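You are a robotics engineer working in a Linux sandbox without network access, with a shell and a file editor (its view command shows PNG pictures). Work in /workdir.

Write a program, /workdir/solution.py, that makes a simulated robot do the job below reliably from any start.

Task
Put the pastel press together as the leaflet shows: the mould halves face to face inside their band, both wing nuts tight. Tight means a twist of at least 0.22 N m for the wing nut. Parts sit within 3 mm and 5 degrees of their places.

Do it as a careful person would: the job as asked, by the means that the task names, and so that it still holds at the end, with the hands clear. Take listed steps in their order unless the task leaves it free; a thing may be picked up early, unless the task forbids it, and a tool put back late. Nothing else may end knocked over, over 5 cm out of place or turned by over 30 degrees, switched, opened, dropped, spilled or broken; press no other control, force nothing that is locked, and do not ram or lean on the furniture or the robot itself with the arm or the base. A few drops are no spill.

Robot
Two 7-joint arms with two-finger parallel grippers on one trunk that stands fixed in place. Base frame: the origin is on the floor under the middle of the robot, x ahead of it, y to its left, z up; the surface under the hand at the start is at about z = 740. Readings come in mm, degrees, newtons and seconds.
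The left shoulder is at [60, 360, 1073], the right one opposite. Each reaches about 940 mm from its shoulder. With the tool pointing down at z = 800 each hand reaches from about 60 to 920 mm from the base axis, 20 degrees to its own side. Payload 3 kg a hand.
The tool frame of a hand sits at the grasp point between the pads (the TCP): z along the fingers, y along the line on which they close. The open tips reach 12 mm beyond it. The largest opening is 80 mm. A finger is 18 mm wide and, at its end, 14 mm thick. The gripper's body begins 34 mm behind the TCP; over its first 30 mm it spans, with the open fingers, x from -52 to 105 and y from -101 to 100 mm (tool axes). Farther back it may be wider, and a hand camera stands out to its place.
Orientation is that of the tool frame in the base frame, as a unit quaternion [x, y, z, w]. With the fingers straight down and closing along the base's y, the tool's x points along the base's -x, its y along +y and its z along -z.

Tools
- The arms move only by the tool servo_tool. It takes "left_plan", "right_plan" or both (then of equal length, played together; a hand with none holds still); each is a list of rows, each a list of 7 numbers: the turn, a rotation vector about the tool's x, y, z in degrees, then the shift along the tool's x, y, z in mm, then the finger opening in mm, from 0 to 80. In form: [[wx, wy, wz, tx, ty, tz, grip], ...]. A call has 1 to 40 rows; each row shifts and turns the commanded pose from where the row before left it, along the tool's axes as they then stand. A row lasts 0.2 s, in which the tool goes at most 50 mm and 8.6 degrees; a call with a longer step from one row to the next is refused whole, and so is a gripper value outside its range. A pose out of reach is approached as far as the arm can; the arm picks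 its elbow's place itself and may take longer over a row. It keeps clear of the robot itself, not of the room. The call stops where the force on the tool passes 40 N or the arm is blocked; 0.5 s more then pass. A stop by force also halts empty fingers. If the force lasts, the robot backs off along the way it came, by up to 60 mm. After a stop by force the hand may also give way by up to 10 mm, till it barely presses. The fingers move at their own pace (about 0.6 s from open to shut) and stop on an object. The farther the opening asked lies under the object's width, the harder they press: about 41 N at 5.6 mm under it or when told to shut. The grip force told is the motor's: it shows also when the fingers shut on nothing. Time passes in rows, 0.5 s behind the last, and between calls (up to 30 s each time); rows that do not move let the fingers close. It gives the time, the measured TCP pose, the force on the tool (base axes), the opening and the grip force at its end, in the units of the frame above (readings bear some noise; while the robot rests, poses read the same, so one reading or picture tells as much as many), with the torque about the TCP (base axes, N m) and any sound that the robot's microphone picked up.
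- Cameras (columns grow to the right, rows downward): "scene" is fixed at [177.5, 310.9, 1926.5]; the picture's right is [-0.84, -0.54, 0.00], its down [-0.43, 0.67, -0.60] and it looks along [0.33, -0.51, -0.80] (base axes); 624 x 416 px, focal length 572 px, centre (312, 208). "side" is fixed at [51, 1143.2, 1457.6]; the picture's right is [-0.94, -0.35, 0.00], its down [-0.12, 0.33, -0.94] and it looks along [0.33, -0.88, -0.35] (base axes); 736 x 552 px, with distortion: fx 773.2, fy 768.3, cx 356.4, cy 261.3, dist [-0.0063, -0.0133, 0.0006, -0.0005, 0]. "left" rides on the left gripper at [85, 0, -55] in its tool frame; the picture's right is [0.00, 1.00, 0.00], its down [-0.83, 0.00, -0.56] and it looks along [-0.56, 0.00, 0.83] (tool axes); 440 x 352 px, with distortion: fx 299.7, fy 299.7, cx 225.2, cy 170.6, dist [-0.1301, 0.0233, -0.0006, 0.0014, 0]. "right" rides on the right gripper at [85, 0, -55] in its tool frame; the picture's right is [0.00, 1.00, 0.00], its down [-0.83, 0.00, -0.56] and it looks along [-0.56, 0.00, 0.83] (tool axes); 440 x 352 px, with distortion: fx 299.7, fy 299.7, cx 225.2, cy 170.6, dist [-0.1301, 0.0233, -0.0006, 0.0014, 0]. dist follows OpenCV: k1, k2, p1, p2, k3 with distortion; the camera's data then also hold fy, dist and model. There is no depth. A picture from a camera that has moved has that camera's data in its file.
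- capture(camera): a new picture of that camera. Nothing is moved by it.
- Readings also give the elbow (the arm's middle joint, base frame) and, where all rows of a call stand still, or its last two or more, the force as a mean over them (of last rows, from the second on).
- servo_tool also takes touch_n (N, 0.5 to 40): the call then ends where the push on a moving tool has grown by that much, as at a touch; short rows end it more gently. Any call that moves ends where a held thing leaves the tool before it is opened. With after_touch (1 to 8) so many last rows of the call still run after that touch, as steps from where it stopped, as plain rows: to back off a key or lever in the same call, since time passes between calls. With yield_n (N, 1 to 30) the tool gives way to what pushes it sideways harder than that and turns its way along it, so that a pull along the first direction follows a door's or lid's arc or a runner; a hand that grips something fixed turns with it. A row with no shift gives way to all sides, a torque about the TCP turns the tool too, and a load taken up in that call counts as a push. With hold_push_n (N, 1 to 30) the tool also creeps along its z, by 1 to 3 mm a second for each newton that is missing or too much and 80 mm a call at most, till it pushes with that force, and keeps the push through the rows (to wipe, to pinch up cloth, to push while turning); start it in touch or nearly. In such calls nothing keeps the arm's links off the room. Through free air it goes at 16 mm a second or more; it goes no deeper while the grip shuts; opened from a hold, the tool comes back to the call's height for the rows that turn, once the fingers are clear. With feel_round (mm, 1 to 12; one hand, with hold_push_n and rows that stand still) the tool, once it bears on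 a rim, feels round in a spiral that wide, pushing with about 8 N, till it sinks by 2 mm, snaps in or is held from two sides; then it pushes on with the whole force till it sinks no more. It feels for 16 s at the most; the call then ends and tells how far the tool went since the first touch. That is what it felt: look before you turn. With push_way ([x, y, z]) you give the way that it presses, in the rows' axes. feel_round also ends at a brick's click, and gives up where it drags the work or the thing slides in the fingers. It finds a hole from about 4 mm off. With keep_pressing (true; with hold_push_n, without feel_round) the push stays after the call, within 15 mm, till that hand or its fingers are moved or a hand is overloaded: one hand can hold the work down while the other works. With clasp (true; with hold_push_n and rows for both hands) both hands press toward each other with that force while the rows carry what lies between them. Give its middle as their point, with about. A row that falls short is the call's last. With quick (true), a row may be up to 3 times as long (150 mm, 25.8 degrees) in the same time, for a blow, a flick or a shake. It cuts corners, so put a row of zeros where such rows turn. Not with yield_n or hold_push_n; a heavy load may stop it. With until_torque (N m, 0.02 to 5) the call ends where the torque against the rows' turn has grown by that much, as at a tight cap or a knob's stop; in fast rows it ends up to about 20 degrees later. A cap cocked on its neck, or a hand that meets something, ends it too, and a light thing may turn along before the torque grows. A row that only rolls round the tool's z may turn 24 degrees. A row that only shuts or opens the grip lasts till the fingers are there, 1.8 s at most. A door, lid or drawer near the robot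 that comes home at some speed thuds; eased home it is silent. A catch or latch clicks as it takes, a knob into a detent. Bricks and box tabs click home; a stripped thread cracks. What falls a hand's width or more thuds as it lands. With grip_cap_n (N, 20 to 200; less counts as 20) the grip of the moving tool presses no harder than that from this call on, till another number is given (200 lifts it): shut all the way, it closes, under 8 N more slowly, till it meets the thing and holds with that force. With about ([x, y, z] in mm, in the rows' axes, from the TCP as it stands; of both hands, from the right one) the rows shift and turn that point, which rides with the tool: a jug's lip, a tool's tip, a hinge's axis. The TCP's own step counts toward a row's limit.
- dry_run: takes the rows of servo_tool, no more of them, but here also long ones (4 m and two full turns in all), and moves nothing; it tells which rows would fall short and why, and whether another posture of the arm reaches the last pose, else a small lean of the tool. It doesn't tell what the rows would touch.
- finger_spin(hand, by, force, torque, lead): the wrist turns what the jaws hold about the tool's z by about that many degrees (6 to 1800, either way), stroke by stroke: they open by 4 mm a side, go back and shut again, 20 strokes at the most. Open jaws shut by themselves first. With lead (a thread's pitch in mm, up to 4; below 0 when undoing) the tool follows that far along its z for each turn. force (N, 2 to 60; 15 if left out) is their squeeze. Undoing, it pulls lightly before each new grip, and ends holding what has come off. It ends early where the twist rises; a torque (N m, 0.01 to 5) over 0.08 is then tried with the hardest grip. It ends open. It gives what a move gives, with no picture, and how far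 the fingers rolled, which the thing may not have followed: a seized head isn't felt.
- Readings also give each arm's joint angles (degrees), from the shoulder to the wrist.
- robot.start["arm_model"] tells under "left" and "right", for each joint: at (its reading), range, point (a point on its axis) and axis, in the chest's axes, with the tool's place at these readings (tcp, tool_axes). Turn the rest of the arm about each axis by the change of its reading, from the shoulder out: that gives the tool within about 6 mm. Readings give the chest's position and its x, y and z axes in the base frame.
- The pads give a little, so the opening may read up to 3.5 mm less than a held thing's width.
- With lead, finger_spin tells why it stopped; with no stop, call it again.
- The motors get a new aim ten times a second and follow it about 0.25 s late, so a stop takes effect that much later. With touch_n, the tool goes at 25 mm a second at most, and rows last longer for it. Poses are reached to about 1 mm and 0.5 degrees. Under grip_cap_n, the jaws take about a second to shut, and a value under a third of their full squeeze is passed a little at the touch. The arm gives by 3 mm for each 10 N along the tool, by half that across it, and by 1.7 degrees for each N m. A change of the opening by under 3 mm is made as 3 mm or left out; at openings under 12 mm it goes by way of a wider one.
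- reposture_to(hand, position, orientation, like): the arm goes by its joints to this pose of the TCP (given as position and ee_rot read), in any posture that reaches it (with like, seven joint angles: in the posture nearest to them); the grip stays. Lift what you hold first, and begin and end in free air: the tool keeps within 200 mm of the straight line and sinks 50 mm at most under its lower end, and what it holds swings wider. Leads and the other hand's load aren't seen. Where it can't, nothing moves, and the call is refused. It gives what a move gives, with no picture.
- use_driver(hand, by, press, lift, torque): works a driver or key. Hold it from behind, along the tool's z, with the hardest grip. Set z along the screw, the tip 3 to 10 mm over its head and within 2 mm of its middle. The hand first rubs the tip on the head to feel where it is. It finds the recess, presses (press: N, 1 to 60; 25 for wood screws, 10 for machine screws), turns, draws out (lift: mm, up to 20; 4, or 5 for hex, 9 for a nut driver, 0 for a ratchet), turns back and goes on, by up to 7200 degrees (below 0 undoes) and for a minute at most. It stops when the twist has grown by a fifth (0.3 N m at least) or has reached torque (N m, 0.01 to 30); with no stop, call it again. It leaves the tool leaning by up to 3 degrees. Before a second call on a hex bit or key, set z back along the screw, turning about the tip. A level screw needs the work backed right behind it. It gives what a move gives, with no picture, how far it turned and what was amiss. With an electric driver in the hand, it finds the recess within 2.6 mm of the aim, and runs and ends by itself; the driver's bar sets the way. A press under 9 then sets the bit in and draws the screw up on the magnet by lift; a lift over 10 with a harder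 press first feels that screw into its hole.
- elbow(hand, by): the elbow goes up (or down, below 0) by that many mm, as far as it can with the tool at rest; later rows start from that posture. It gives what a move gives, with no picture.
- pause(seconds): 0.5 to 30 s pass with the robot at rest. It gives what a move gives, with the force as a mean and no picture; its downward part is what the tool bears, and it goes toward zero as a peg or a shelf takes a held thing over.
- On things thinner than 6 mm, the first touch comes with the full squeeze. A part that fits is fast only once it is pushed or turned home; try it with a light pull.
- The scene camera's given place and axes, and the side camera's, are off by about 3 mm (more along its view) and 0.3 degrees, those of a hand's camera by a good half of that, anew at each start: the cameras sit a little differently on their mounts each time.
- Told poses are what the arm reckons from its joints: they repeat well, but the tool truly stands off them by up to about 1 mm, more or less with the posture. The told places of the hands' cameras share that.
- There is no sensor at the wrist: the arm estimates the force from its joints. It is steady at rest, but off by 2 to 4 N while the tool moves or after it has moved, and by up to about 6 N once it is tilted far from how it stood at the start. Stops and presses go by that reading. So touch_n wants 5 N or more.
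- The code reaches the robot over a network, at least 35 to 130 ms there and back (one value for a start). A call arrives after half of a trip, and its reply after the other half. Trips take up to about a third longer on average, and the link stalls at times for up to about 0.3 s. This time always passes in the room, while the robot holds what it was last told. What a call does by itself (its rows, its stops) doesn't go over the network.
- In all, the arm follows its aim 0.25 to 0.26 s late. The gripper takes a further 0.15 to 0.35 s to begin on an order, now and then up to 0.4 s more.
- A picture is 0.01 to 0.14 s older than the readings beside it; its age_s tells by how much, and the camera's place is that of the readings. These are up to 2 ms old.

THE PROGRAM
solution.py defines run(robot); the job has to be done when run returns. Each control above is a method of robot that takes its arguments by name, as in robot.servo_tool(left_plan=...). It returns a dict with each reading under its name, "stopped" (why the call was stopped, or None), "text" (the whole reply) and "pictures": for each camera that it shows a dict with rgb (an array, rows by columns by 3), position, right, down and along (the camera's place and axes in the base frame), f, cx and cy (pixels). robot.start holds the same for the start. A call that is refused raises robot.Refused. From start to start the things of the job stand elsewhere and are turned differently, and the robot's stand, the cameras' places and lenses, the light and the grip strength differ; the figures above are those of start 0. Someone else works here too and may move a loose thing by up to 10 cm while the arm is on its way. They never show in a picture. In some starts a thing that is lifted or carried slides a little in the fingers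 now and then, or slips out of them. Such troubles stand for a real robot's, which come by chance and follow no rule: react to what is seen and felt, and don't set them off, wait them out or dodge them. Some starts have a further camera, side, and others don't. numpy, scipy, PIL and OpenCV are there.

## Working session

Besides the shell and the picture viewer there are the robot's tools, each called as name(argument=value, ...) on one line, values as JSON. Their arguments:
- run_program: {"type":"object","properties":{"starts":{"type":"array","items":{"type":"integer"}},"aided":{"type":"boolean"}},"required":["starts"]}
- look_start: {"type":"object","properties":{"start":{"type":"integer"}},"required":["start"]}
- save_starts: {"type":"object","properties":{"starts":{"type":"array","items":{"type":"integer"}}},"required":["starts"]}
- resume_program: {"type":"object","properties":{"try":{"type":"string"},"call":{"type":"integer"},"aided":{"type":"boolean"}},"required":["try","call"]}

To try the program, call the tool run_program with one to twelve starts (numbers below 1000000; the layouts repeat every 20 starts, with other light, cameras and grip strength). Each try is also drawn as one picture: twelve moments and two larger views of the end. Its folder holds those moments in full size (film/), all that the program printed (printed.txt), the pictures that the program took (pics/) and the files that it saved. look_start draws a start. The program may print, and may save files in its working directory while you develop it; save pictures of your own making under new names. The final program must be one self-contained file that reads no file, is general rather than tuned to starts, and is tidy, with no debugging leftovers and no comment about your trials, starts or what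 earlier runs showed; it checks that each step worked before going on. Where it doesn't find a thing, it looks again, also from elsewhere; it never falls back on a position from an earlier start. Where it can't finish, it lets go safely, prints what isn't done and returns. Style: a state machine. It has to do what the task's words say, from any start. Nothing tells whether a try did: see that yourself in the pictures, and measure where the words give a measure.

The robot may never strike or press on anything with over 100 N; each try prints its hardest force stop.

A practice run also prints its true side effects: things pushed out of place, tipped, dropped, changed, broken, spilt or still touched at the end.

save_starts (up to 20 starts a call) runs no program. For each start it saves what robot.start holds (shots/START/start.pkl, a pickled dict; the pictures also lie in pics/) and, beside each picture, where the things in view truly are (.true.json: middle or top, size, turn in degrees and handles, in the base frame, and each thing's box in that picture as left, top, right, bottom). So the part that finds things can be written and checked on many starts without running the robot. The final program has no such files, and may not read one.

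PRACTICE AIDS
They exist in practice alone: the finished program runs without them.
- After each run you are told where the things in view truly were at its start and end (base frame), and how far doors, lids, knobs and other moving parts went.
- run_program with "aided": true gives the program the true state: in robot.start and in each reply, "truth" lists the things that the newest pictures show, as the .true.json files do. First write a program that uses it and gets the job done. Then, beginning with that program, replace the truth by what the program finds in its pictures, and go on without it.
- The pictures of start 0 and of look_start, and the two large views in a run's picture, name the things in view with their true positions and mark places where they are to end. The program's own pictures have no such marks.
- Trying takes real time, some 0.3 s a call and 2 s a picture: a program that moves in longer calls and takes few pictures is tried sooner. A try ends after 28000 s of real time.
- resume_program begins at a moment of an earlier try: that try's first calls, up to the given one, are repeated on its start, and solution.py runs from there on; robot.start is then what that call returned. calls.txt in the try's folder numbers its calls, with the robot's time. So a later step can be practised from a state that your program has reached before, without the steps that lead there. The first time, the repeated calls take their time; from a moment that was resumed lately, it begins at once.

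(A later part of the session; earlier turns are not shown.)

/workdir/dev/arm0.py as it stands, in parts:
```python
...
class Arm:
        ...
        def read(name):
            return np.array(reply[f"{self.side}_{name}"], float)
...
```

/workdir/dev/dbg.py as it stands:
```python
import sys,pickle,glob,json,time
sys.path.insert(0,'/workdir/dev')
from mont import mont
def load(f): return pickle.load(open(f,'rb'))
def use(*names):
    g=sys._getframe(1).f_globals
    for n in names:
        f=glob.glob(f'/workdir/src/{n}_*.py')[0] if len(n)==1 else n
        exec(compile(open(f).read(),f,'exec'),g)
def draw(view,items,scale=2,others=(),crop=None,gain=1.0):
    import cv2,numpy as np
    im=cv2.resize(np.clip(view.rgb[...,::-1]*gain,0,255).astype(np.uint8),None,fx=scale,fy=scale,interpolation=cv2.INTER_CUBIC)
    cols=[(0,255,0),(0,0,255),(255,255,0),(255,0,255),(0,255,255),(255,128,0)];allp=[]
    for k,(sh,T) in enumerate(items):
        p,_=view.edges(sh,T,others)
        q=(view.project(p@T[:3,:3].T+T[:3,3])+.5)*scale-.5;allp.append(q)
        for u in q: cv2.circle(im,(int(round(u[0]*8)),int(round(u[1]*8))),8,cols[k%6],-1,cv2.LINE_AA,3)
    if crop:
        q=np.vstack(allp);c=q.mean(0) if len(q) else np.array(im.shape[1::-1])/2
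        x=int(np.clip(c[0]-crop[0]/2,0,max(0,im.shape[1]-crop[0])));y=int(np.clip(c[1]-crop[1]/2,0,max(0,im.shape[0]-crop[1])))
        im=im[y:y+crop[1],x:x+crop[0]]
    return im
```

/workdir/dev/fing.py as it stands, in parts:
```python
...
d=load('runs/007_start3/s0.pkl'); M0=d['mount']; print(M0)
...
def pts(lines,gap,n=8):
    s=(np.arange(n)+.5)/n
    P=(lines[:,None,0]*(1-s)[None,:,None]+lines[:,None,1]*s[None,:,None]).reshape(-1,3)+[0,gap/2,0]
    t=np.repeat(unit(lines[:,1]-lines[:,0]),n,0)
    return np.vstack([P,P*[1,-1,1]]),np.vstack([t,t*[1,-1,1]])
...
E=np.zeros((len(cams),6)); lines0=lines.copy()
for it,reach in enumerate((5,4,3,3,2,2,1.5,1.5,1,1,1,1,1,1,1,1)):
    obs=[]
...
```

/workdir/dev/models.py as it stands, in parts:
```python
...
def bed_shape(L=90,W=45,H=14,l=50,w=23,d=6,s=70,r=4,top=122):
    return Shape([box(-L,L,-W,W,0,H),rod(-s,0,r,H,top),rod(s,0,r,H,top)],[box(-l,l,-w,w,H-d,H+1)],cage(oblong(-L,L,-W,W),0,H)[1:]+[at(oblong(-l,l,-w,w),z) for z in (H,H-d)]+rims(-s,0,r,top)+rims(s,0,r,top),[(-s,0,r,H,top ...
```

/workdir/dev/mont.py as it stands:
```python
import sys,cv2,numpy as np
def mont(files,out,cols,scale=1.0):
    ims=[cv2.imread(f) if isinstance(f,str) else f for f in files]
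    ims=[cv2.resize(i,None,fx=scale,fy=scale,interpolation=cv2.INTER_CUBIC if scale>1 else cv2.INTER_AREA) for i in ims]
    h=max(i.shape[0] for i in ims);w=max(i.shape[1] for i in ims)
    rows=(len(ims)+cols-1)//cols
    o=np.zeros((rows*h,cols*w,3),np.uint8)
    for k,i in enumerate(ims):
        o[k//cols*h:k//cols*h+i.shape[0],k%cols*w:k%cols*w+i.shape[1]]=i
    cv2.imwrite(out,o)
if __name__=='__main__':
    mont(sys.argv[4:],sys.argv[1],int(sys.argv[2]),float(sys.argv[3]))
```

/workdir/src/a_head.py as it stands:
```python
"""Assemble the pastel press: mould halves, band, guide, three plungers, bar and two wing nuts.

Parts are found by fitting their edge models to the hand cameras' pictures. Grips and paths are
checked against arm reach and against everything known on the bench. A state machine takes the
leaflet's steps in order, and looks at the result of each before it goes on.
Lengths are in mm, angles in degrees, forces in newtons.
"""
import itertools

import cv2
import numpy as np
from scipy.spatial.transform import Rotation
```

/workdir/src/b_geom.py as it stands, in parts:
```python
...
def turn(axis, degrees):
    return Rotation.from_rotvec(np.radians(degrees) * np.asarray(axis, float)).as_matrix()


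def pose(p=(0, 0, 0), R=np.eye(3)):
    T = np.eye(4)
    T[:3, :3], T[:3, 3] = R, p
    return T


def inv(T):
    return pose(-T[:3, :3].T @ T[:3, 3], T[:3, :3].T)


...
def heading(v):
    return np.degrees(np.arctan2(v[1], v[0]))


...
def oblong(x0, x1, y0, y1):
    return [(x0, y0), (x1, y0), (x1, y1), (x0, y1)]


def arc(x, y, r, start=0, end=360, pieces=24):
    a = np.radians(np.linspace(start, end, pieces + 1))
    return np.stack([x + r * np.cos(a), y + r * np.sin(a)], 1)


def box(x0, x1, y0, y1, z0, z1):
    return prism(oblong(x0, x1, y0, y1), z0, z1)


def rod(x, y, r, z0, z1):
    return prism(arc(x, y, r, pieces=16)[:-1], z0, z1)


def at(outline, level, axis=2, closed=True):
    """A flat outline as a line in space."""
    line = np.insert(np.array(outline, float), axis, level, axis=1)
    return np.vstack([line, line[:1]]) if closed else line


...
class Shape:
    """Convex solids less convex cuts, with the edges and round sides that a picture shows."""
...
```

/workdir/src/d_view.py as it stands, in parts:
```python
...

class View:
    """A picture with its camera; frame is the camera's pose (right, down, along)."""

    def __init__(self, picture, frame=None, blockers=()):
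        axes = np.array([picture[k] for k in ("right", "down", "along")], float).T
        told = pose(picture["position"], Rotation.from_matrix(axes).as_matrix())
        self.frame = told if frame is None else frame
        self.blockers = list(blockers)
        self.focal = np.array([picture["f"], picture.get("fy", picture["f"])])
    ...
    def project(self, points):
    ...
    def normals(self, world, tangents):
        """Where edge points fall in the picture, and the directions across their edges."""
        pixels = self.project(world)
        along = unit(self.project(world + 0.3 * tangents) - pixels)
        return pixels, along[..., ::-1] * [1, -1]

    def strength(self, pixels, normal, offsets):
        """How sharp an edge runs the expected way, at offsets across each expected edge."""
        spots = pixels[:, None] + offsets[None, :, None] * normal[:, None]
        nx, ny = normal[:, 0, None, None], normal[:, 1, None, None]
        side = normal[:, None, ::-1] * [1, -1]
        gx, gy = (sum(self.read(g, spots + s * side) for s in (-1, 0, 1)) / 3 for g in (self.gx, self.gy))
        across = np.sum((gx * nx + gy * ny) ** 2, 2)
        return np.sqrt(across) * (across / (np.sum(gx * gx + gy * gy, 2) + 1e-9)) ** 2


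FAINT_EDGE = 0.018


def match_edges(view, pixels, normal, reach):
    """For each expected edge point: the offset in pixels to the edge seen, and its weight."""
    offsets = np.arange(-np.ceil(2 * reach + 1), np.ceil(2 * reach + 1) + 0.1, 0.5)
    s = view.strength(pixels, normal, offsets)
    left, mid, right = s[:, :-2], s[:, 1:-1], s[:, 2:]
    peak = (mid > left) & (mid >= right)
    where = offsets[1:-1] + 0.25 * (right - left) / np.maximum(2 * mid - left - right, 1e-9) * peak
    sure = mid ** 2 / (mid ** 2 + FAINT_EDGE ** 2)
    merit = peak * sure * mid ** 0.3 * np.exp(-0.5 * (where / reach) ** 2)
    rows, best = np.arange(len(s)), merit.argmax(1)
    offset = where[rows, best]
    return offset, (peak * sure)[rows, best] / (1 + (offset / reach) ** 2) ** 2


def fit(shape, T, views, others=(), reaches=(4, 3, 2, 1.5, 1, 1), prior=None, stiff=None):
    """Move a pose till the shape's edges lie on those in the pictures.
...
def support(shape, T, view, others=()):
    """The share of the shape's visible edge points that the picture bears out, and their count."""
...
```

View /workdir/tmp/m.png

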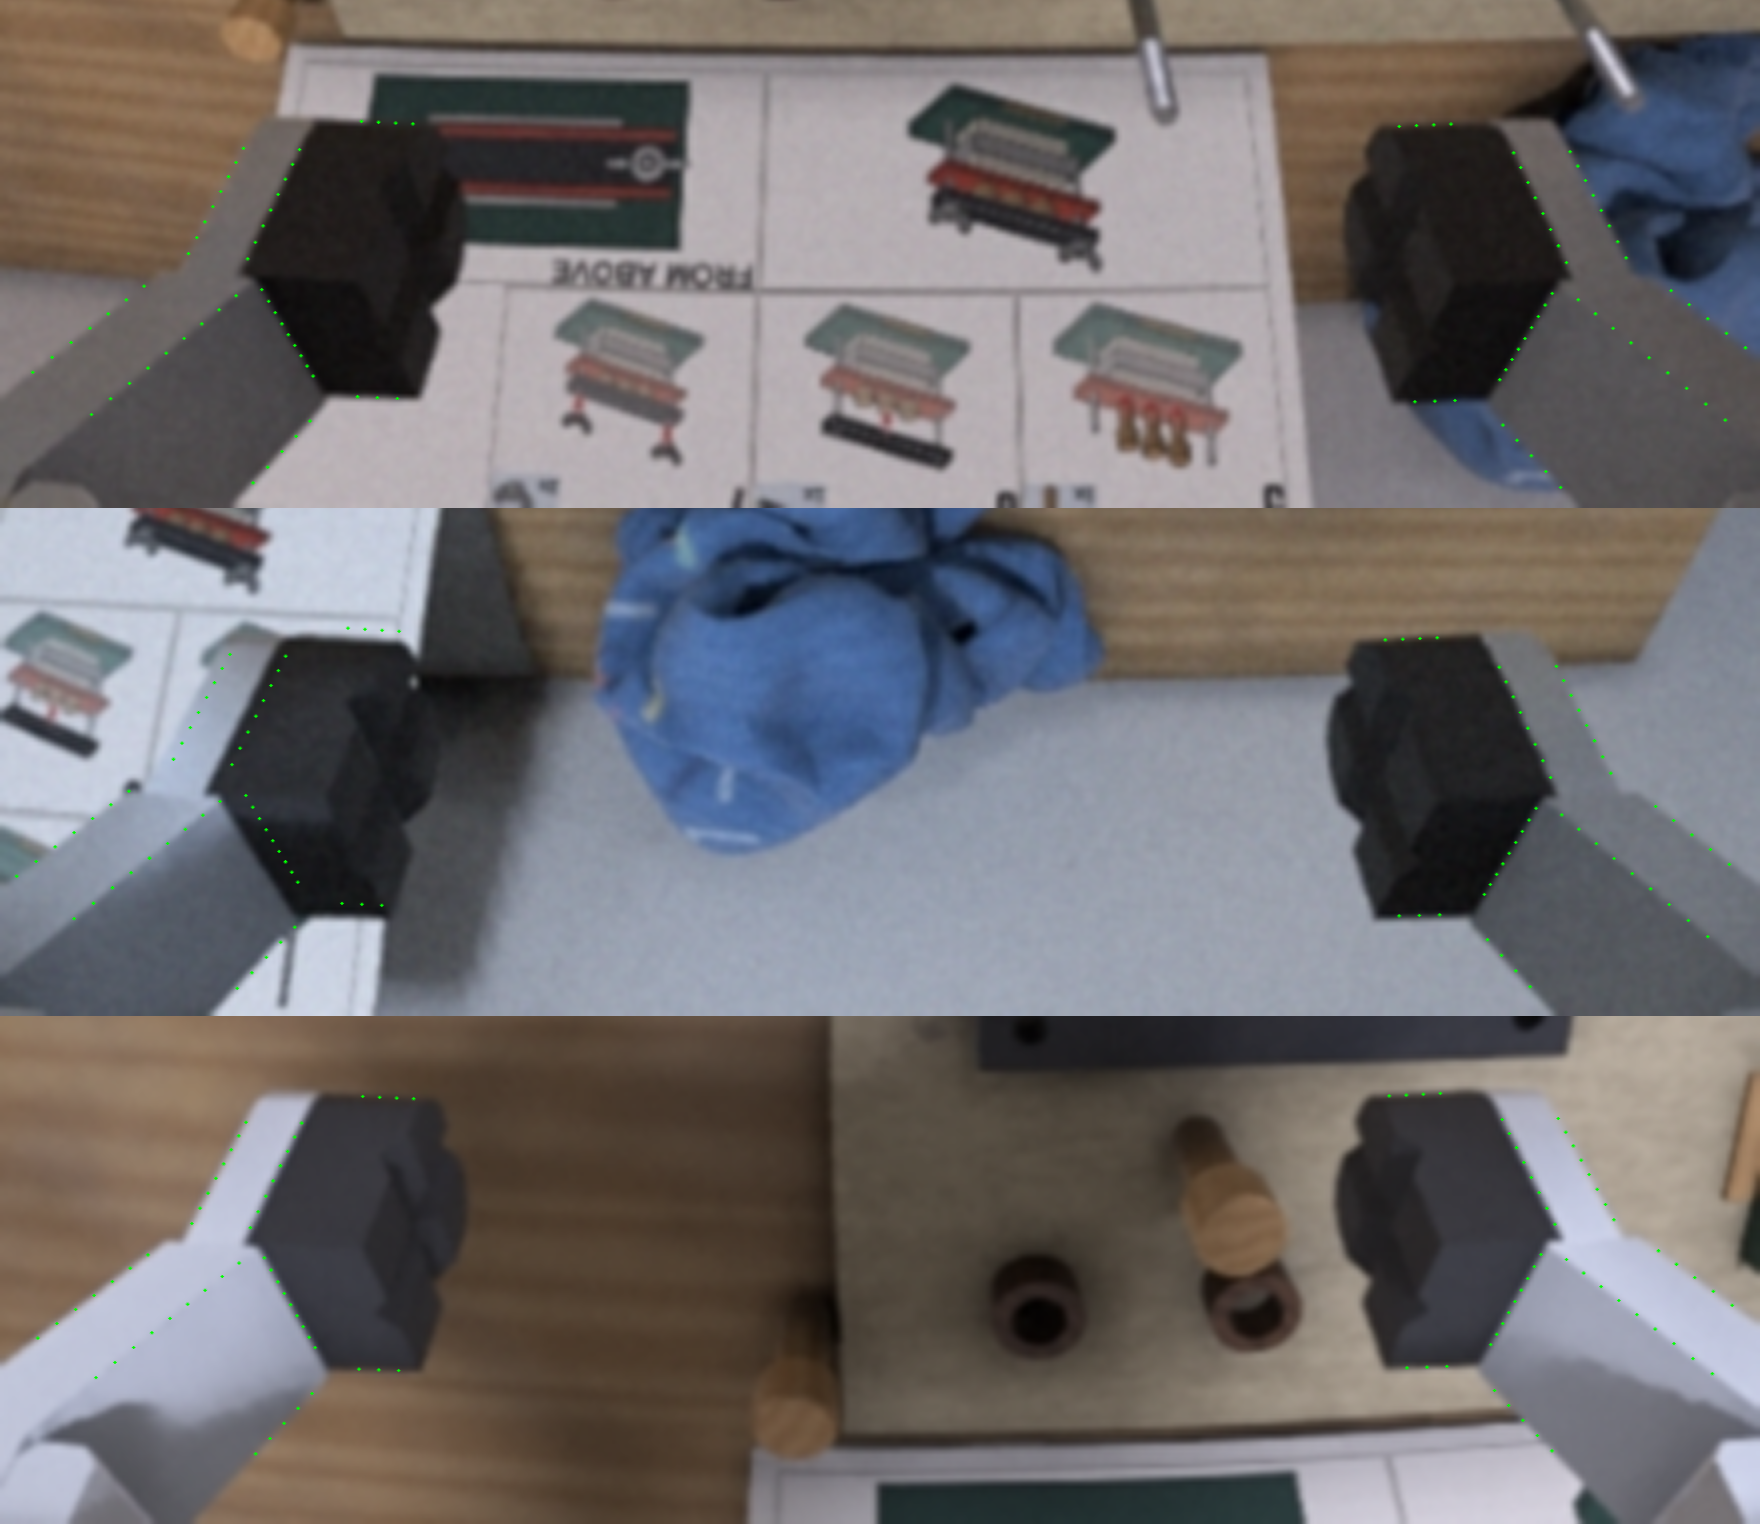

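```bash
cd /workdir && python3 - <<'E'
s=open('dev/fing.py').read()
s=s.replace("for it,reach in enumerate((5,4,3,3,2,2,1.5,1.5,1,1,1,1,1,1,1,1)):","""lines=np.load('tmp/finger_lines.npy'); lines0=lines.copy()
G=np.array(list(itertools.product(np.arange(-3,3.1,.75),np.arange(-3,3.1,.75),np.arange(-7,7.1,1))))@M0[:3,:3].T
for c,cam in enumerate(cams):
    view,gap=cam[-1]; P,t=pts(lines,gap); view.frame=M0; n=view.normals(P,t)[1]
    px=view.project(P[None]-G[:,None]); s=view.strength(px.reshape(-1,2),np.tile(n,(len(G),1)),np.array([-1,0,1.])).max(1).reshape(len(G),-1)
    E[c,:3]=G[(s**2/(s**2+.04**2)).mean(1).argmax()]
for it,reach in enumerate((2,2,1.5,1.5,1,1,1,1,1,1,1,1,1,1)):""")
open('dev/fing.py','w').write(s)
E
python3 dev/fing.py | tail -32 | head -14
cat > dev/chk.py <<'E'
import sys; sys.path.insert(0,'/workdir/dev')
from dbg import *
use('a','b','d','f','dev/models.py')
np.set_printoptions(precision=2,suppress=True,linewidth=170)
lines=np.load('tmp/finger_lines.npy')
FING=Shape([box(0,1,0,1,-200,-199)],lines=[l*[1,m,1]+[0,40*m,0] for l in lines for m in (1,-1)],pitch=1.5)
M0=pose([85.23,-0.02,-55.75],np.array([[0,-.829,-.559],[1,0,0],[0,-.559,.829]]))
def calibrate(pic,told):
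    view=View(pic,told)
    G=np.array(list(itertools.product(np.arange(-3,3.1,.75),np.arange(-3,3.1,.75),np.arange(-7,7.1,1))))@told[:3,:3].T
    n=view.normals(FING.points,FING.tangents)[1]
    px=view.project(FING.points[None]+G[:,None]); s=view.strength(px.reshape(-1,2),np.tile(n,(len(G),1)),np.array([-1,0,1.])).max(1).reshape(len(G),-1)
    T=pose(G[(s**2/(s**2+.04**2)).mean(1).argmax()])
    T=fit(FING,T,[view],reaches=(2,1.5,1,1,1,1),prior=pose(),stiff=[0.1]*3+[100]*3)
    return inv(T)@told,support(FING,T,view)[0]
if __name__=='__main__':
  bed=bed_shape(s=70.2,r=3.9); bed=Shape([box(-90,90,-45,45,0,14),rod(-70,0,4,14,122),rod(70,0,4,14,122)],[box(-50,50,-23,23,8,15)],[at(oblong(-90,90,-45,45),14),at(oblong(-50,50,-23,23),14)])
  A=[]
  for f in sorted(glob.glob('runs/00[78]_*')):
    if '109' in f: continue
    D={n:load(f'{f}/{n}.pkl') for n in 's3 s4 s5 s6 s7 b0 b1 b2'.split()}
    told=D['s5']['mount']
    tm=np.array([(inv(d['read'])@View(d['pic']).frame)[:3,3] for d in D.values()])
    Ms=[calibrate(d['pic'],told) for d in D.values()]
    M=np.array([m[0][:3,3] for m in Ms]); mount=Ms[2][0]
    t=[t for t in D['b0']['truth'] if t['name']=='press bed'][0]
    T0=pose([*t['centre'][:2],751],turn(Z,-90)); out=[];V=[]
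    for n in ('b0','b1','b2'):
        v=View(D[n]['pic'],D[n]['tool']@mount); V.append(v)
        T=fit(bed,T0,[v],reaches=(4,3,2,1.5,1,1,1,1),prior=T0,stiff=[0,0,0,1e4,1e4,0]); out.append(np.r_[(T-T0)[:3,3],heading(T[:3,0])+90])
    out=np.array(out); A.append(out)
    print(f[-3:],'toldsd',tm.std(0),'M',M.mean(0),M.std(0),np.round(min(m[1] for m in Ms),2),'bed',out.ravel())
  A=np.array(A); print(A.mean(0)); print((A[:,1]-A[:,2]).std(0))
E
python3 dev/chk.py
```

```text
[[  0.    -0.83  -0.56  85.23]
 [  1.     0.     0.    -0.02]
 [  0.    -0.56   0.83 -55.75]
 [  0.     0.     0.     1.  ]]
[[  9.     6.65   6.82   9.     6.78  -4.9 ]
 [  9.     5.9    8.59   9.    -1.51   8.38]
 [  8.6    5.3   -7.    -4.67   4.99  -7.  ]
 [ -6.22   4.23  -7.    -5.73  -2.39  -7.  ]
 [  8.    12.5    7.29   8.    12.29  -4.72]
 [ 10.    13.15  -8.03  10.    19.22 -16.84]
 [ -9.5    6.96  -6.51  -9.5   10.1  -13.85]
 [  9.5    6.35  -7.88   9.5   13.75 -19.39]]
10 (array([ 733.5, -299.8,  949.5]), array([[-0., -1.,  0.],
       [-1.,  0.,  0.],Traceback (most recent call last):
  File "/workdir/dev/fing.py", line 41, in <module>
    px=view.project(P[None]-G[:,None]); s=view.strength(px.reshape(-1,2),np.tile(n,(len(G),1)),np.array([-1,0,1.])).max(1).reshape(len(G),-1)
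                                          ~~~~~~~~~~~~~^^^^^^^^^^^^^^^^^^^^^^^^^^^^^^^^^^^^^^^^^^^^^^^^^^^^^^^^^^^^
  File "/workdir/src/d_view.py", line 68, in strength
    gx, gy = (sum(self.read(g, spots + s * side) for s in (-1, 0, 1)) / 3 for g in (self.gx, self.gy))
    ^^^^^^
  File "/workdir/src/d_view.py", line 68, in <genexpr>
    gx, gy = (sum(self.read(g, spots + s * side) for s in (-1, 0, 1)) / 3 for g in (self.gx, self.gy))
              ~~~^^^^^^^^^^^^^^^^^^^^^^^^^^^^^^^^^^^^^^^^^^^^^^^^^^^^
  File "/workdir/src/d_view.py", line 68, in <genexpr>
    gx, gy = (sum(self.read(g, spots + s * side) for s in (-1, 0, 1)) / 3 for g in (self.gx, self.gy))
                  ~~~~~~~~~^^^^^^^^^^^^^^^^^^^^^
  File "/workdir/src/d_view.py", line 43, in read
    return cv2.remap(image, pixels.astype(np.float32), None, cv2.INTER_LINEAR,
           ~~~~~~~~~^^^^^^^^^^^^^^^^^^^^^^^^^^^^^^^^^^^^^^^^^^^^^^^^^^^^^^^^^^
                     borderMode=cv2.BORDER_REPLICATE)
                     ^^^^^^^^^^^^^^^^^^^^^^^^^^^^^^^^
cv2.error: OpenCV(4.12.0) /io/opencv/modules/imgproc/src/imgwarp.cpp:1713: error: (-215:Assertion failed) dst.cols < SHRT_MAX && dst.rows < SHRT_MAX && src.cols < SHRT_MAX && src.rows < SHRT_MAX in function 'remap'

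Traceback (most recent call last):
  File "/workdir/dev/chk.py", line 24, in <module>
    Ms=[calibrate(d['pic'],told) for d in D.values()]
        ~~~~~~~~~^^^^^^^^^^^^^^^
  File "/workdir/dev/chk.py", line 12, in calibrate
    px=view.project(FING.points[None]+G[:,None]); s=view.strength(px.reshape(-1,2),np.tile(n,(len(G),1)),np.array([-1,0,1.])).max(1).reshape(len(G),-1)
                                                    ~~~~~~~~~~~~~^^^^^^^^^^^^^^^^^^^^^^^^^^^^^^^^^^^^^^^^^^^^^^^^^^^^^^^^^^^^
  File "/workdir/src/d_view.py", line 68, in strength
    gx, gy = (sum(self.read(g, spots + s * side) for s in (-1, 0, 1)) / 3 for g in (self.gx, self.gy))
    ^^^^^^
  File "/workdir/src/d_view.py", line 68, in <genexpr>
    gx, gy = (sum(self.read(g, spots + s * side) for s in (-1, 0, 1)) / 3 for g in (self.gx, self.gy))
              ~~~^^^^^^^^^^^^^^^^^^^^^^^^^^^^^^^^^^^^^^^^^^^^^^^^^^^^
  File "/workdir/src/d_view.py", line 68, in <genexpr>
    gx, gy = (sum(self.read(g, spots + s * side) for s in (-1, 0, 1)) / 3 for g in (self.gx, self.gy))
                  ~~~~~~~~~^^^^^^^^^^^^^^^^^^^^^
  File "/workdir/src/d_view.py", line 43, in read
    return cv2.remap(image, pixels.astype(np.float32), None, cv2.INTER_LINEAR,
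           ~~~~~~~~~^^^^^^^^^^^^^^^^^^^^^^^^^^^^^^^^^^^^^^^^^^^^^^^^^^^^^^^^^^
cv2.error: OpenCV(4.12.0) /io/opencv/modules/imgproc/src/imgwarp.cpp:1713: error: (-215:Assertion failed) dst.cols < SHRT_MAX && dst.rows < SHRT_MAX && src.cols < SHRT_MAX && src.rows < SHRT_MAX in function 'remap'
```

```bash
cd /workdir && python3 - <<'E'
s=open('src/d_view.py').read()
s=s.replace('''        return np.sqrt(across) * (across / (np.sum(gx * gx + gy * gy, 2) + 1e-9)) ** 2
''','''        return np.sqrt(across) * (across / (np.sum(gx * gx + gy * gy, 2) + 1e-9)) ** 2

    @cached_property
    def evidence(self):
        """For each of twelve directions, a map of how surely an edge runs near each pixel."""
        xx, xy, yy = (cv2.GaussianBlur(np.sum(a * b, 2), (0, 0), 1.0)
                      for a, b in ((self.gx, self.gx), (self.gx, self.gy), (self.gy, self.gy)))
        maps = []
        for c, s in arc(0, 0, 1, 0, 165, 11).astype(np.float32):
            across = c * c * xx + 2 * c * s * xy + s * s * yy
            sharp = across * (across / (xx + yy + 1e-9)) ** 6
            maps.append(cv2.GaussianBlur(sharp / (sharp + FAINT_EDGE ** 2), (0, 0), 0.8))
        return np.array(maps)

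    def score(self, pixels, normal):
        """The mean evidence for sets of edge points (sets x points x 2) with common directions."""
        way = np.rint(np.arctan2(normal[:, 1], normal[:, 0]) * 12 / np.pi).astype(int) % 12
        u, v = np.moveaxis(np.rint(pixels).astype(int).clip(0, self.size - 1), -1, 0)
        return self.evidence[way, v, u].mean(-1)
''').replace('''

FAINT_EDGE = 0.018
''','').replace('''class View:''','''FAINT_EDGE = 0.018


class View:''')
open('src/d_view.py','w').write(s)
s=open('src/a_head.py').read().replace("import itertools\n","import itertools\nfrom functools import cached_property\n"); open('src/a_head.py','w').write(s)
for f in ('dev/fing.py','dev/chk.py'):
    s=open(f).read()
    s=s.replace("; s=view.strength(px.reshape(-1,2),np.tile(n,(len(G),1)),np.array([-1,0,1.])).max(1).reshape(len(G),-1)","").replace("(s**2/(s**2+.04**2)).mean(1).argmax()","view.score(px,n).argmax()")
    open(f,'w').write(s)
E
python3 dev/fing.py | tail -32 | head -14;  python3 dev/chk.py
```

```text
11 0.21484029721844086 [-0.07  0.05  0.02 -0.07 -0.    0.04] [1.65 1.12 1.72 0.1  0.05 0.08]
12 0.2148138864956534 [-0.07  0.05  0.02 -0.07 -0.    0.04] [1.65 1.12 1.72 0.1  0.05 0.08]
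13 0.2148538664097159 [-0.07  0.05  0.02 -0.07 -0.    0.04] [1.65 1.12 1.72 0.1  0.05 0.08]
[[  9.13   9.3    7.     9.23   9.3   -5.  ]
 [  7.44   7.02  10.43   7.28   1.04  10.44]
 [  8.     7.93  -6.35  -6.     7.94  -6.32]
 [ -8.18   5.92  -6.01  -9.25   1.17  -5.32]
 [  8.89  14.33   7.     8.89  14.44  -4.7 ]
 [  9.1   15.87  -6.61   9.8   21.25 -15.78]
 [ -8.89   8.52  -7.07  -9.37  12.33 -13.8 ]
 [  9.21   8.24  -6.87  10.15  14.97 -18.51]]
[[0.95 0.91 0.96 0.92 0.85 0.74 0.88 0.54]
 [0.94 0.87 0.97 0.94 0.9  0.84 0.91 0.8 ]]
[[0.11 0.15 0.09 0.11 0.15 0.12 0.14 0.12]
t14 toldsd [0.42 0.34 0.19] M [ 85.38  -0.35 -56.14] [0.03 0.01 0.01] 0.89 bed [ 0.17 -0.96  0.04 -0.04  1.49 -0.94 -0.63 -0.11  1.12  0.47 -0.12 -0.02]
rt3 toldsd [0.29 0.32 0.2 ] M [ 85.56  -0.63 -56.25] [0.05 0.01 0.03] 0.86 bed [-0.53 -1.65 -0.07 -0.22 -0.56 -2.44 -0.7  -0.27  0.62 -1.58 -0.03 -0.14]
100 toldsd [0.57 0.43 0.13] M [ 85.38  -0.63 -56.7 ] [0.03 0.01 0.01] 0.87 bed [-1.25  1.31 -0.75  0.06  0.08 -0.4  -0.36  0.04  0.79  2.12 -0.79  0.12]
101 toldsd [0.36 0.24 0.14] M [ 83.88  -0.1  -57.25] [0.02 0.02 0.02] 0.87 bed [ 1.19 -0.74  0.95  0.23  0.66  0.53  0.44  0.17  0.65 -0.8   0.98  0.2 ]
102 toldsd [0.38 0.37 0.15] M [ 84.11  -0.83 -55.41] [0.02 0.   0.01] 0.89 bed [-1.11 -0.85 -0.62  0.08  0.84  0.13 -1.24 -0.1  -1.5   1.14 -0.63  0.  ]
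105 toldsd [0.39 0.19 0.19] M [ 85.3    1.24 -54.62] [0.05 0.02 0.02] 0.82 bed [-1.78 -0.51 -0.35 -0.1   0.82 -0.63 -0.95 -0.25 -0.97  1.98 -0.64 -0.05]
108 toldsd [0.34 0.32 0.26] M [ 85.45   0.14 -54.91] [0.04 0.02 0.02] 0.83 bed [-0.35 -0.53 -0.84  0.07  0.23  0.57 -0.81  0.   -0.91  0.38  0.03  0.07]
111 toldsd [0.43 0.35 0.22] M [ 88.33   0.03 -57.82] [0.03 0.01 0.02] 0.85 bed [-0.06  0.48 -0.3   0.03  0.39  0.55 -0.52 -0.04  0.22  1.24 -0.2  -0.  ]
112 toldsd [0.32 0.33 0.17] M [ 85.75   0.65 -54.78] [0.03 0.01 0.02] 0.86 bed [-0.56  0.32 -0.31 -0.    1.27  1.21  0.06 -0.11 -1.11  2.17 -0.61  0.09]
113 toldsd [0.31 0.53 0.22] M [ 82.48   1.04 -55.1 ] [0.03 0.02 0.01] 0.87 bed [-0.17 -0.65 -0.35  0.05 -1.73  0.18 -0.75 -0.1  -0.19 -1.8  -0.12  0.02]
115 toldsd [0.37 0.37 0.22] M [ 84.54  -1.16 -52.09] [0.02 0.01 0.01] 0.88 bed [ 1.31 -0.01  0.56  0.1   0.55  0.   -0.15  0.04  1.45 -0.31  0.98  0.17]
117 toldsd [0.44 0.41 0.17] M [ 84.8    0.61 -55.89] [0.03 0.02 0.01] 0.87 bed [-0.8  -0.8  -1.08  0.06  0.1   0.96 -1.77 -0.15 -2.01  0.35 -0.94 -0.1 ]
118 toldsd [0.35 0.22 0.15] M [ 86.95   1.24 -58.67] [0.03 0.01 0.01] 0.88 bed [-0.14  0.52  0.3   0.11 -0.01 -0.25 -0.38 -0.01  0.29  1.21  0.39  0.15]
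[[-0.31 -0.31 -0.22  0.03]
 [ 0.32 -0.04 -0.6  -0.07]
 [-0.12  0.5  -0.13  0.04]]
[1.33 1.32 0.49 0.05]
```

```bash
cd /workdir && cat > tmp/lay.py <<'E'
import json,glob,numpy as np
def truth(s):
    out=[]
    for f in sorted(glob.glob(f'shots/{s}/**/*.true.json',recursive=True)):
        d=json.load(open(f)); d=d if isinstance(d,list) else d.get('things',d)
        for t in d:
            if not any(t['name']==o['name'] and t['centre']==o['centre'] for o in out): out.append(t)
    return out
if __name__=='__main__':
  for t in truth(0): print({k:v for k,v in t.items() if k!='box'})
  for s in range(20):
    T=truth(s); r=f'{s:2d} '
    for t in T:
        if t['name']=='press bed': r+=f"bed {t['centre'][0]:.0f},{t['centre'][1]:.0f} "
    for t in T:
        if t['name']=='mould half':
            x,y,z=t['centre']; r+=f"| {x:.0f},{y:.0f},{z:.0f} yaw {t['yaw']:.0f} R{np.hypot(x-60,y+360):.0f} L{np.hypot(x-60,y-360):.0f} "
    print(r)
E
python3 tmp/lay.py
```

```text
{'name': 'mould half', 'centre': [743.0, -75.0, 781.0], 'size': [98.0, 22.0, 60.0], 'yaw': 90.0, 'tilt': 0, 'foot_top_z': [751.0, 811.0]}
{'name': 'mould half', 'centre': [715.0, 11.0, 781.0], 'size': [98.0, 22.0, 60.0], 'yaw': -16.0, 'tilt': 0, 'foot_top_z': [751.0, 811.0]}
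{'name': 'steel mould band', 'centre': [564.0, -45.0, 760.0], 'size': [109.0, 47.0, 18.0], 'yaw': 175.0, 'tilt': 0, 'foot_top_z': [751.0, 769.0]}
{'name': 'red plunger guide', 'centre': [588.0, -300.0, 764.0], 'size': [168.0, 36.0, 10.0], 'yaw': -90.0, 'tilt': 0, 'foot_top_z': [759.0, 769.0]}
{'name': 'beech plunger', 'centre': [643.0, -353.0, 776.0], 'size': [24.0, 24.0, 51.0], 'yaw': -161.0, 'tilt': 0, 'foot_top_z': [751.0, 802.0]}
{'name': 'beech plunger', 'centre': [617.0, -661.0, 776.0], 'size': [24.0, 24.0, 51.0], 'yaw': 65.0, 'tilt': 0, 'foot_top_z': [751.0, 802.0]}
{'name': 'beech plunger', 'centre': [615.0, -560.0, 776.0], 'size': [24.0, 24.0, 51.0], 'yaw': 37.0, 'tilt': 0, 'foot_top_z': [751.0, 802.0]}
{'name': 'black press bar', 'centre': [683.0, -555.0, 758.0], 'size': [168.0, 26.0, 14.0], 'yaw': -90.0, 'tilt': 0, 'foot_top_z': [751.0, 765.0]}
{'name': 'wing nut', 'centre': [575.0, -453.0, 760.0], 'size': [44.0, 18.0, 23.0], 'yaw': -179.0, 'tilt': 90, 'foot_top_z': [751.0, 769.0]}
{'name': 'wing nut', 'centre': [737.0, -664.0, 760.0], 'size': [44.0, 18.0, 23.0], 'yaw': 19.0, 'tilt': 90, 'foot_top_z': [751.0, 769.0]}
{'name': 'press board', 'centre': [673.0, -300.0, 752.0], 'size': [760.0, 320.0, 25.0], 'yaw': -90.0, 'tilt': 0, 'foot_top_z': [740.0, 765.0]}
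{'name': 'press bed', 'centre': [733.0, -300.0, 812.0], 'size': [180.0, 90.0, 122.0], 'yaw': -90.0, 'tilt': 0, 'foot_top_z': [751.0, 873.0]}
 0 bed 733,-300 | 743,-75,781 yaw 90 R740 L810 | 715,11,781 yaw -16 R753 L742 
 1 bed 733,-200 | 771,133,781 yaw -131 R865 L746 | 761,30,781 yaw -142 R802 L775 
 2 bed 733,-200 | 751,50,781 yaw -95 R803 L757 | 673,70,781 yaw -20 R749 L678 
 3 bed 783,-250 | 820,41,781 yaw 39 R859 L824 | 749,20,781 yaw -90 R787 L768 
 4 bed 733,-200 | 760,125,781 yaw -75 R852 L738 | 705,83,781 yaw -80 R782 L702 
 5 bed 733,-250 | 801,16,781 yaw 59 R831 L817 | 743,16,781 yaw -90 R780 L765 
 6 bed 733,-200 | 776,142,781 yaw -124 R874 L748 | 790,32,781 yaw -54 R829 L800 
 7 bed 733,-200 | 784,70,781 yaw -90 R842 L780 | 694,104,781 yaw -103 R786 L684 
 8 bed 733,-200 | 814,108,781 yaw -100 R887 L795 | 703,166,781 yaw -60 R831 L672 
 9 bed 733,-250 | 790,34,781 yaw 100 R830 L799 | 697,96,781 yaw 30 R783 L690 
10 bed 733,-200 | 657,75,781 yaw -95 R739 L662 | 744,118,781 yaw -152 R834 L726 
11 bed 733,-200 | 798,120,781 yaw -112 R880 L776 | 656,62,781 yaw -113 R730 L666 
12 bed 733,-200 | 783,166,781 yaw -23 R894 L749 | 662,93,781 yaw -90 R753 L659 
13 bed 733,-200 | 771,165,781 yaw -180 R884 L737 | 727,91,781 yaw -63 R805 L719 
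14 bed 733,-300 | 792,63,781 yaw -138 R845 L790 | 675,-4,781 yaw -147 R711 L715 
15 bed 733,-200 | 792,35,781 yaw 137 R832 L801 | 769,164,781 yaw -19 R882 L736 
16 bed 733,-250 | 747,88,781 yaw -97 R820 L739 | 627,16,781 yaw 33 R680 L663 
17 bed 733,-200 | 714,167,781 yaw 20 R840 L682 | 718,56,781 yaw 16 R778 L725 
18 | 853,-12,781 yaw 97 R866 L876 | 748,70,781 yaw -111 R811 L747 
19 bed 733,-200 | 784,70,781 yaw -90 R842 L780 | 640,66,781 yaw 93 R720 L650 
```

```bash
cd /workdir && cat > tmp/v1.py <<'E'
import sys; sys.path.insert(0,'/workdir/dev'); sys.path.insert(0,'/workdir/tmp')
from dbg import *
from lay import truth
import cv2,numpy as np
for s in range(20):
    T=truth(s); b=[t for t in T if t['name']=='press board']
    if not b: continue
    b=np.array(b[0]['centre'])+[60,0,0]; b[2]=0
    print(s,[(t['name'][:9],(np.array(t['centre'])-b).astype(int).tolist(),np.array(t['size']).astype(int).tolist()) for t in T if not any(k in t['name'] for k in ('press','mould','nut','plunger'))])
ims=[]
for s,n in ((111,'b0'),(111,'b1'),(111,'b2'),(111,'s7'),(108,'s2'),(108,'b1'),(118,'s2'),(118,'b1')):
    ims.append(load(f'runs/008_start{s}/{n}.pkl')['pic']['rgb'][...,::-1].copy())
for s in (8,11,18,3):
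    st=load(f'shots/{s}/start.pkl')['pictures']; ims.append(cv2.resize(st['side' if 'side' in st else 'scene']['rgb'][...,::-1],(440,330)))
mont(ims,'tmp/m.png',4,1.0)
E
python3 tmp/v1.py
```

```text
0 []
1 []
2 []
3 []
4 []
5 []
6 []
7 []Traceback (most recent call last):
  File "/workdir/tmp/v1.py", line 9, in <module>
    print(s,[(t['name'][:9],(np.array(t['centre'])-b).astype(int).tolist(),np.array(t['size']).astype(int).tolist()) for t in T if not any(k in t['name'] for k in ('press','mould','nut','plunger'))])
                                                                                    ~^^^^^^^^
KeyError: 'size'
```

View /workdir/tmp/m.png

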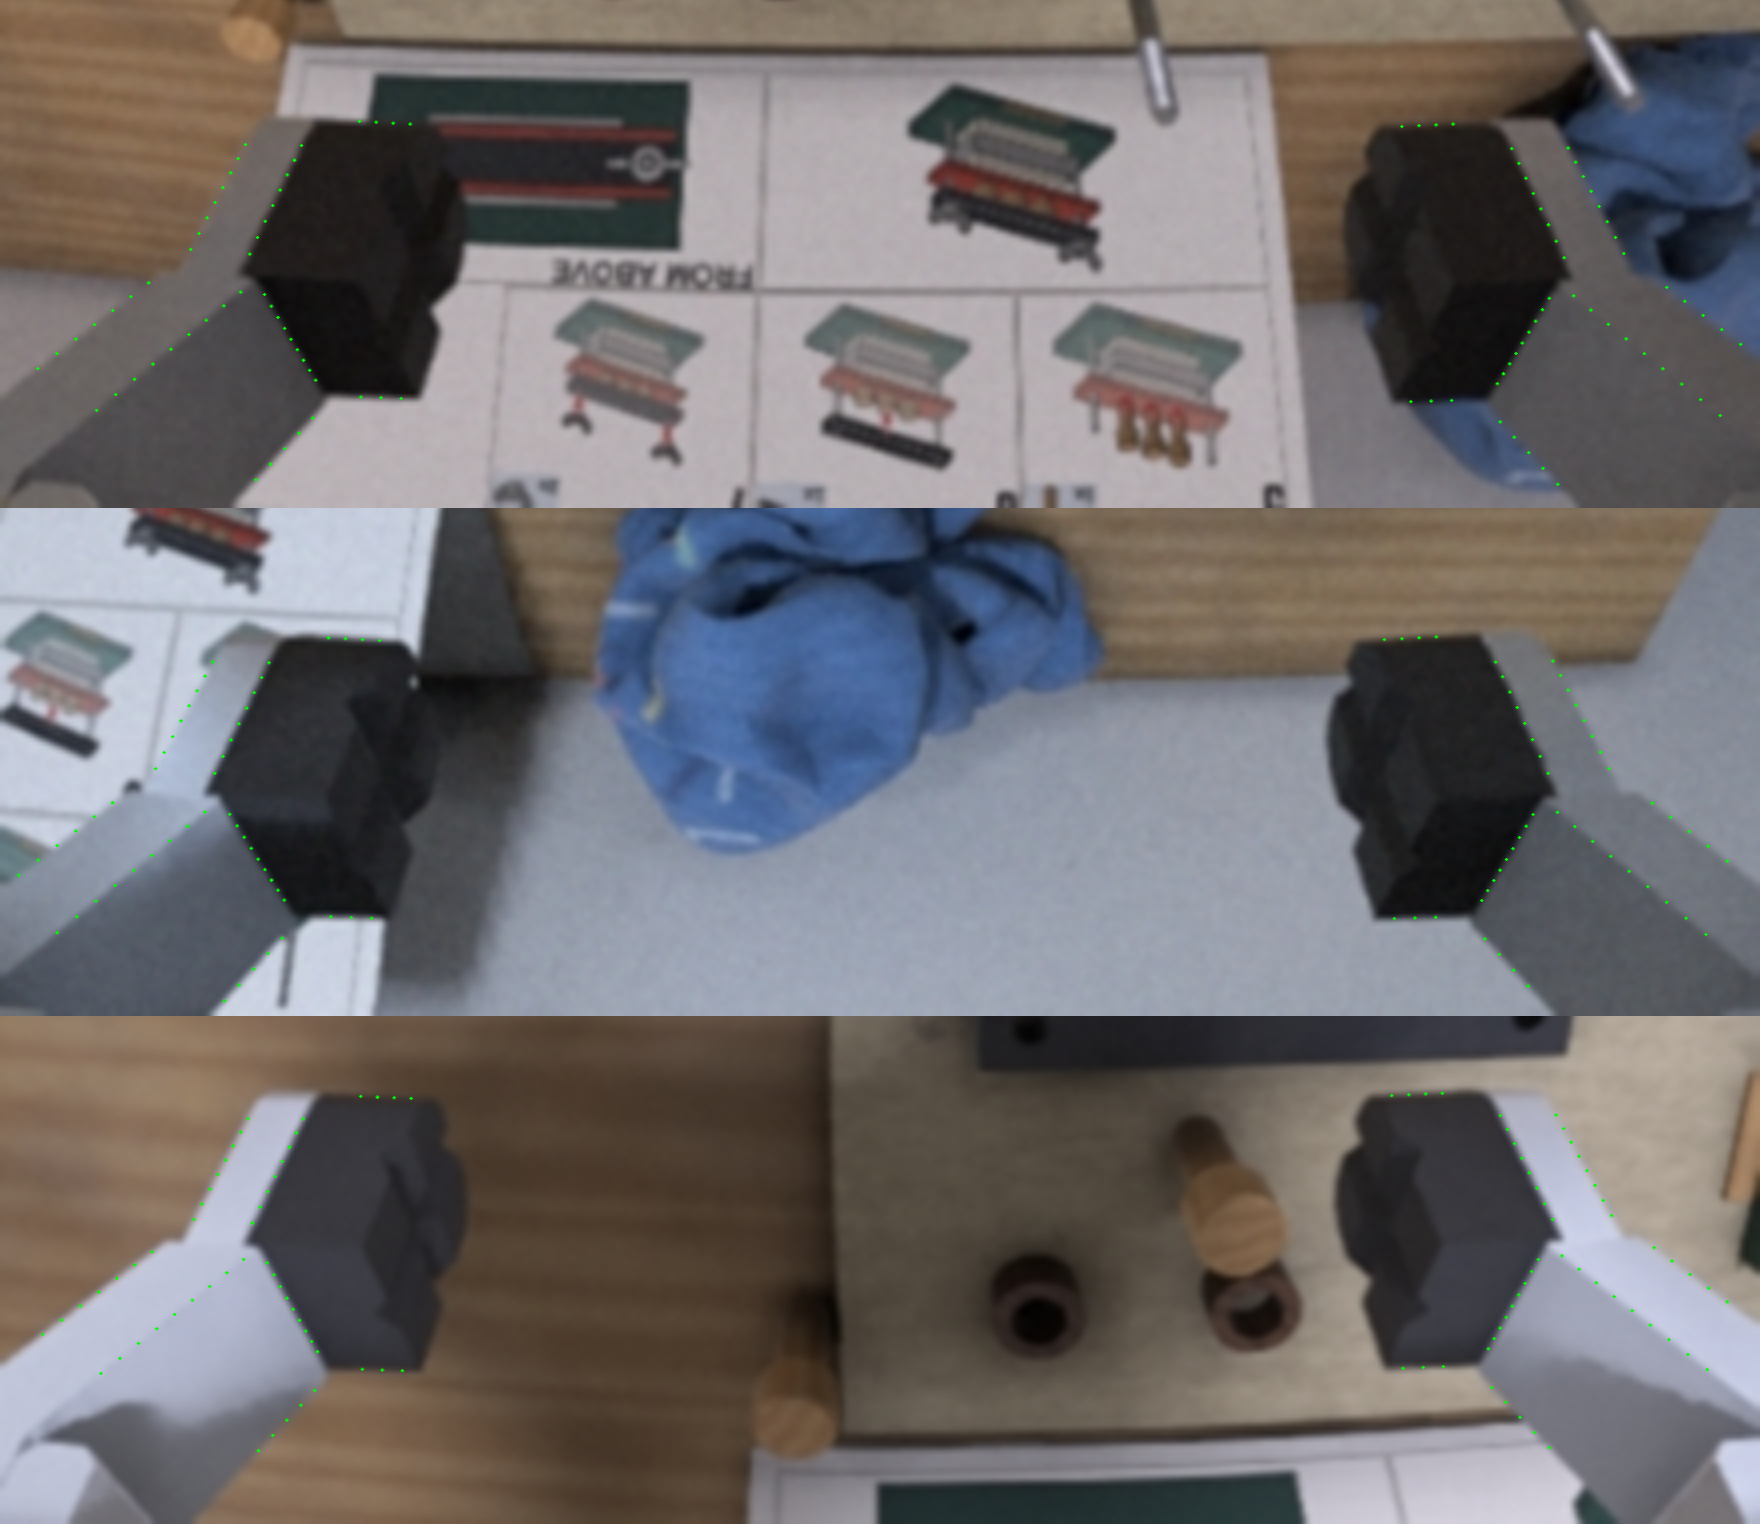

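```bash
cd /workdir && sed -i "s/np.array(t\['size'\]).astype(int).tolist())/{k:v for k,v in t.items() if k not in ('name','centre','box')})/" tmp/v1.py && python3 tmp/v1.py | grep -v '\[\]$' | cut -c1-330
```

```text
8 [('blue pain', [220, 178, 784], {'corners': [[869.0, 78.0, 742.0], [890.0, -98.0, 801.0], [1043.0, -93.0, 743.0], [1018.0, 125.0, 747.0]], 'top_z': 884.0, 'own_corners': [[1047.0, -14.0, 744.0], [943.0, -40.0, 742.0], [1034.0, 107.0, 752.0], [1022.0, -82.0, 741.0]], 'lies_open': 0.12, 'neck': [843.0, 10.0, 745.0]})]
9 [('blue pain', [220, 178, 784], {'corners': [[869.0, 28.0, 742.0], [890.0, -148.0, 801.0], [1043.0, -143.0, 743.0], [1018.0, 75.0, 747.0]], 'top_z': 884.0, 'own_corners': [[1047.0, -64.0, 744.0], [943.0, -90.0, 742.0], [1034.0, 57.0, 752.0], [1022.0, -132.0, 741.0]], 'lies_open': 0.12, 'neck': [843.0, -40.0, 745.0]})]
11 [('blue pain', [220, 177, 784], {'corners': [[869.0, 78.0, 742.0], [890.0, -98.0, 801.0], [1043.0, -94.0, 743.0], [1018.0, 125.0, 747.0]], 'top_z': 884.0, 'own_corners': [[1047.0, -15.0, 744.0], [943.0, -41.0, 742.0], [1034.0, 106.0, 752.0], [1022.0, -82.0, 741.0]], 'lies_open': 0.12, 'neck': [843.0, 9.0, 745.0]})]
12 [('blue pain', [220, 178, 784], {'corners': [[869.0, 78.0, 742.0], [890.0, -98.0, 801.0], [1043.0, -93.0, 743.0], [1018.0, 125.0, 747.0]], 'top_z': 884.0, 'own_corners': [[1047.0, -14.0, 744.0], [943.0, -40.0, 742.0], [1034.0, 107.0, 752.0], [1022.0, -82.0, 741.0]], 'lies_open': 0.12, 'neck': [843.0, 10.0, 745.0]})]
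13 [('blue pain', [220, 178, 784], {'corners': [[869.0, 78.0, 742.0], [890.0, -98.0, 801.0], [1043.0, -93.0, 743.0], [1018.0, 125.0, 747.0]], 'top_z': 884.0, 'own_corners': [[1047.0, -14.0, 744.0], [943.0, -40.0, 742.0], [1034.0, 107.0, 752.0], [1022.0, -82.0, 741.0]], 'lies_open': 0.12, 'neck': [843.0, 10.0, 745.0]})]
15 [('blue pain', [220, 178, 784], {'corners': [[869.0, 78.0, 742.0], [890.0, -98.0, 801.0], [1043.0, -93.0, 743.0], [1018.0, 125.0, 747.0]], 'top_z': 884.0, 'own_corners': [[1047.0, -14.0, 744.0], [943.0, -40.0, 742.0], [1034.0, 107.0, 752.0], [1022.0, -82.0, 741.0]], 'lies_open': 0.12, 'neck': [843.0, 10.0, 745.0]})]
16 [('blue pain', [220, 177, 784], {'corners': [[869.0, 28.0, 742.0], [890.0, -148.0, 801.0], [1043.0, -144.0, 743.0], [1018.0, 75.0, 747.0]], 'top_z': 884.0, 'own_corners': [[1047.0, -65.0, 744.0], [943.0, -91.0, 742.0], [1034.0, 56.0, 752.0], [1022.0, -132.0, 741.0]], 'lies_open': 0.12, 'neck': [843.0, -41.0, 745.0]})]
```

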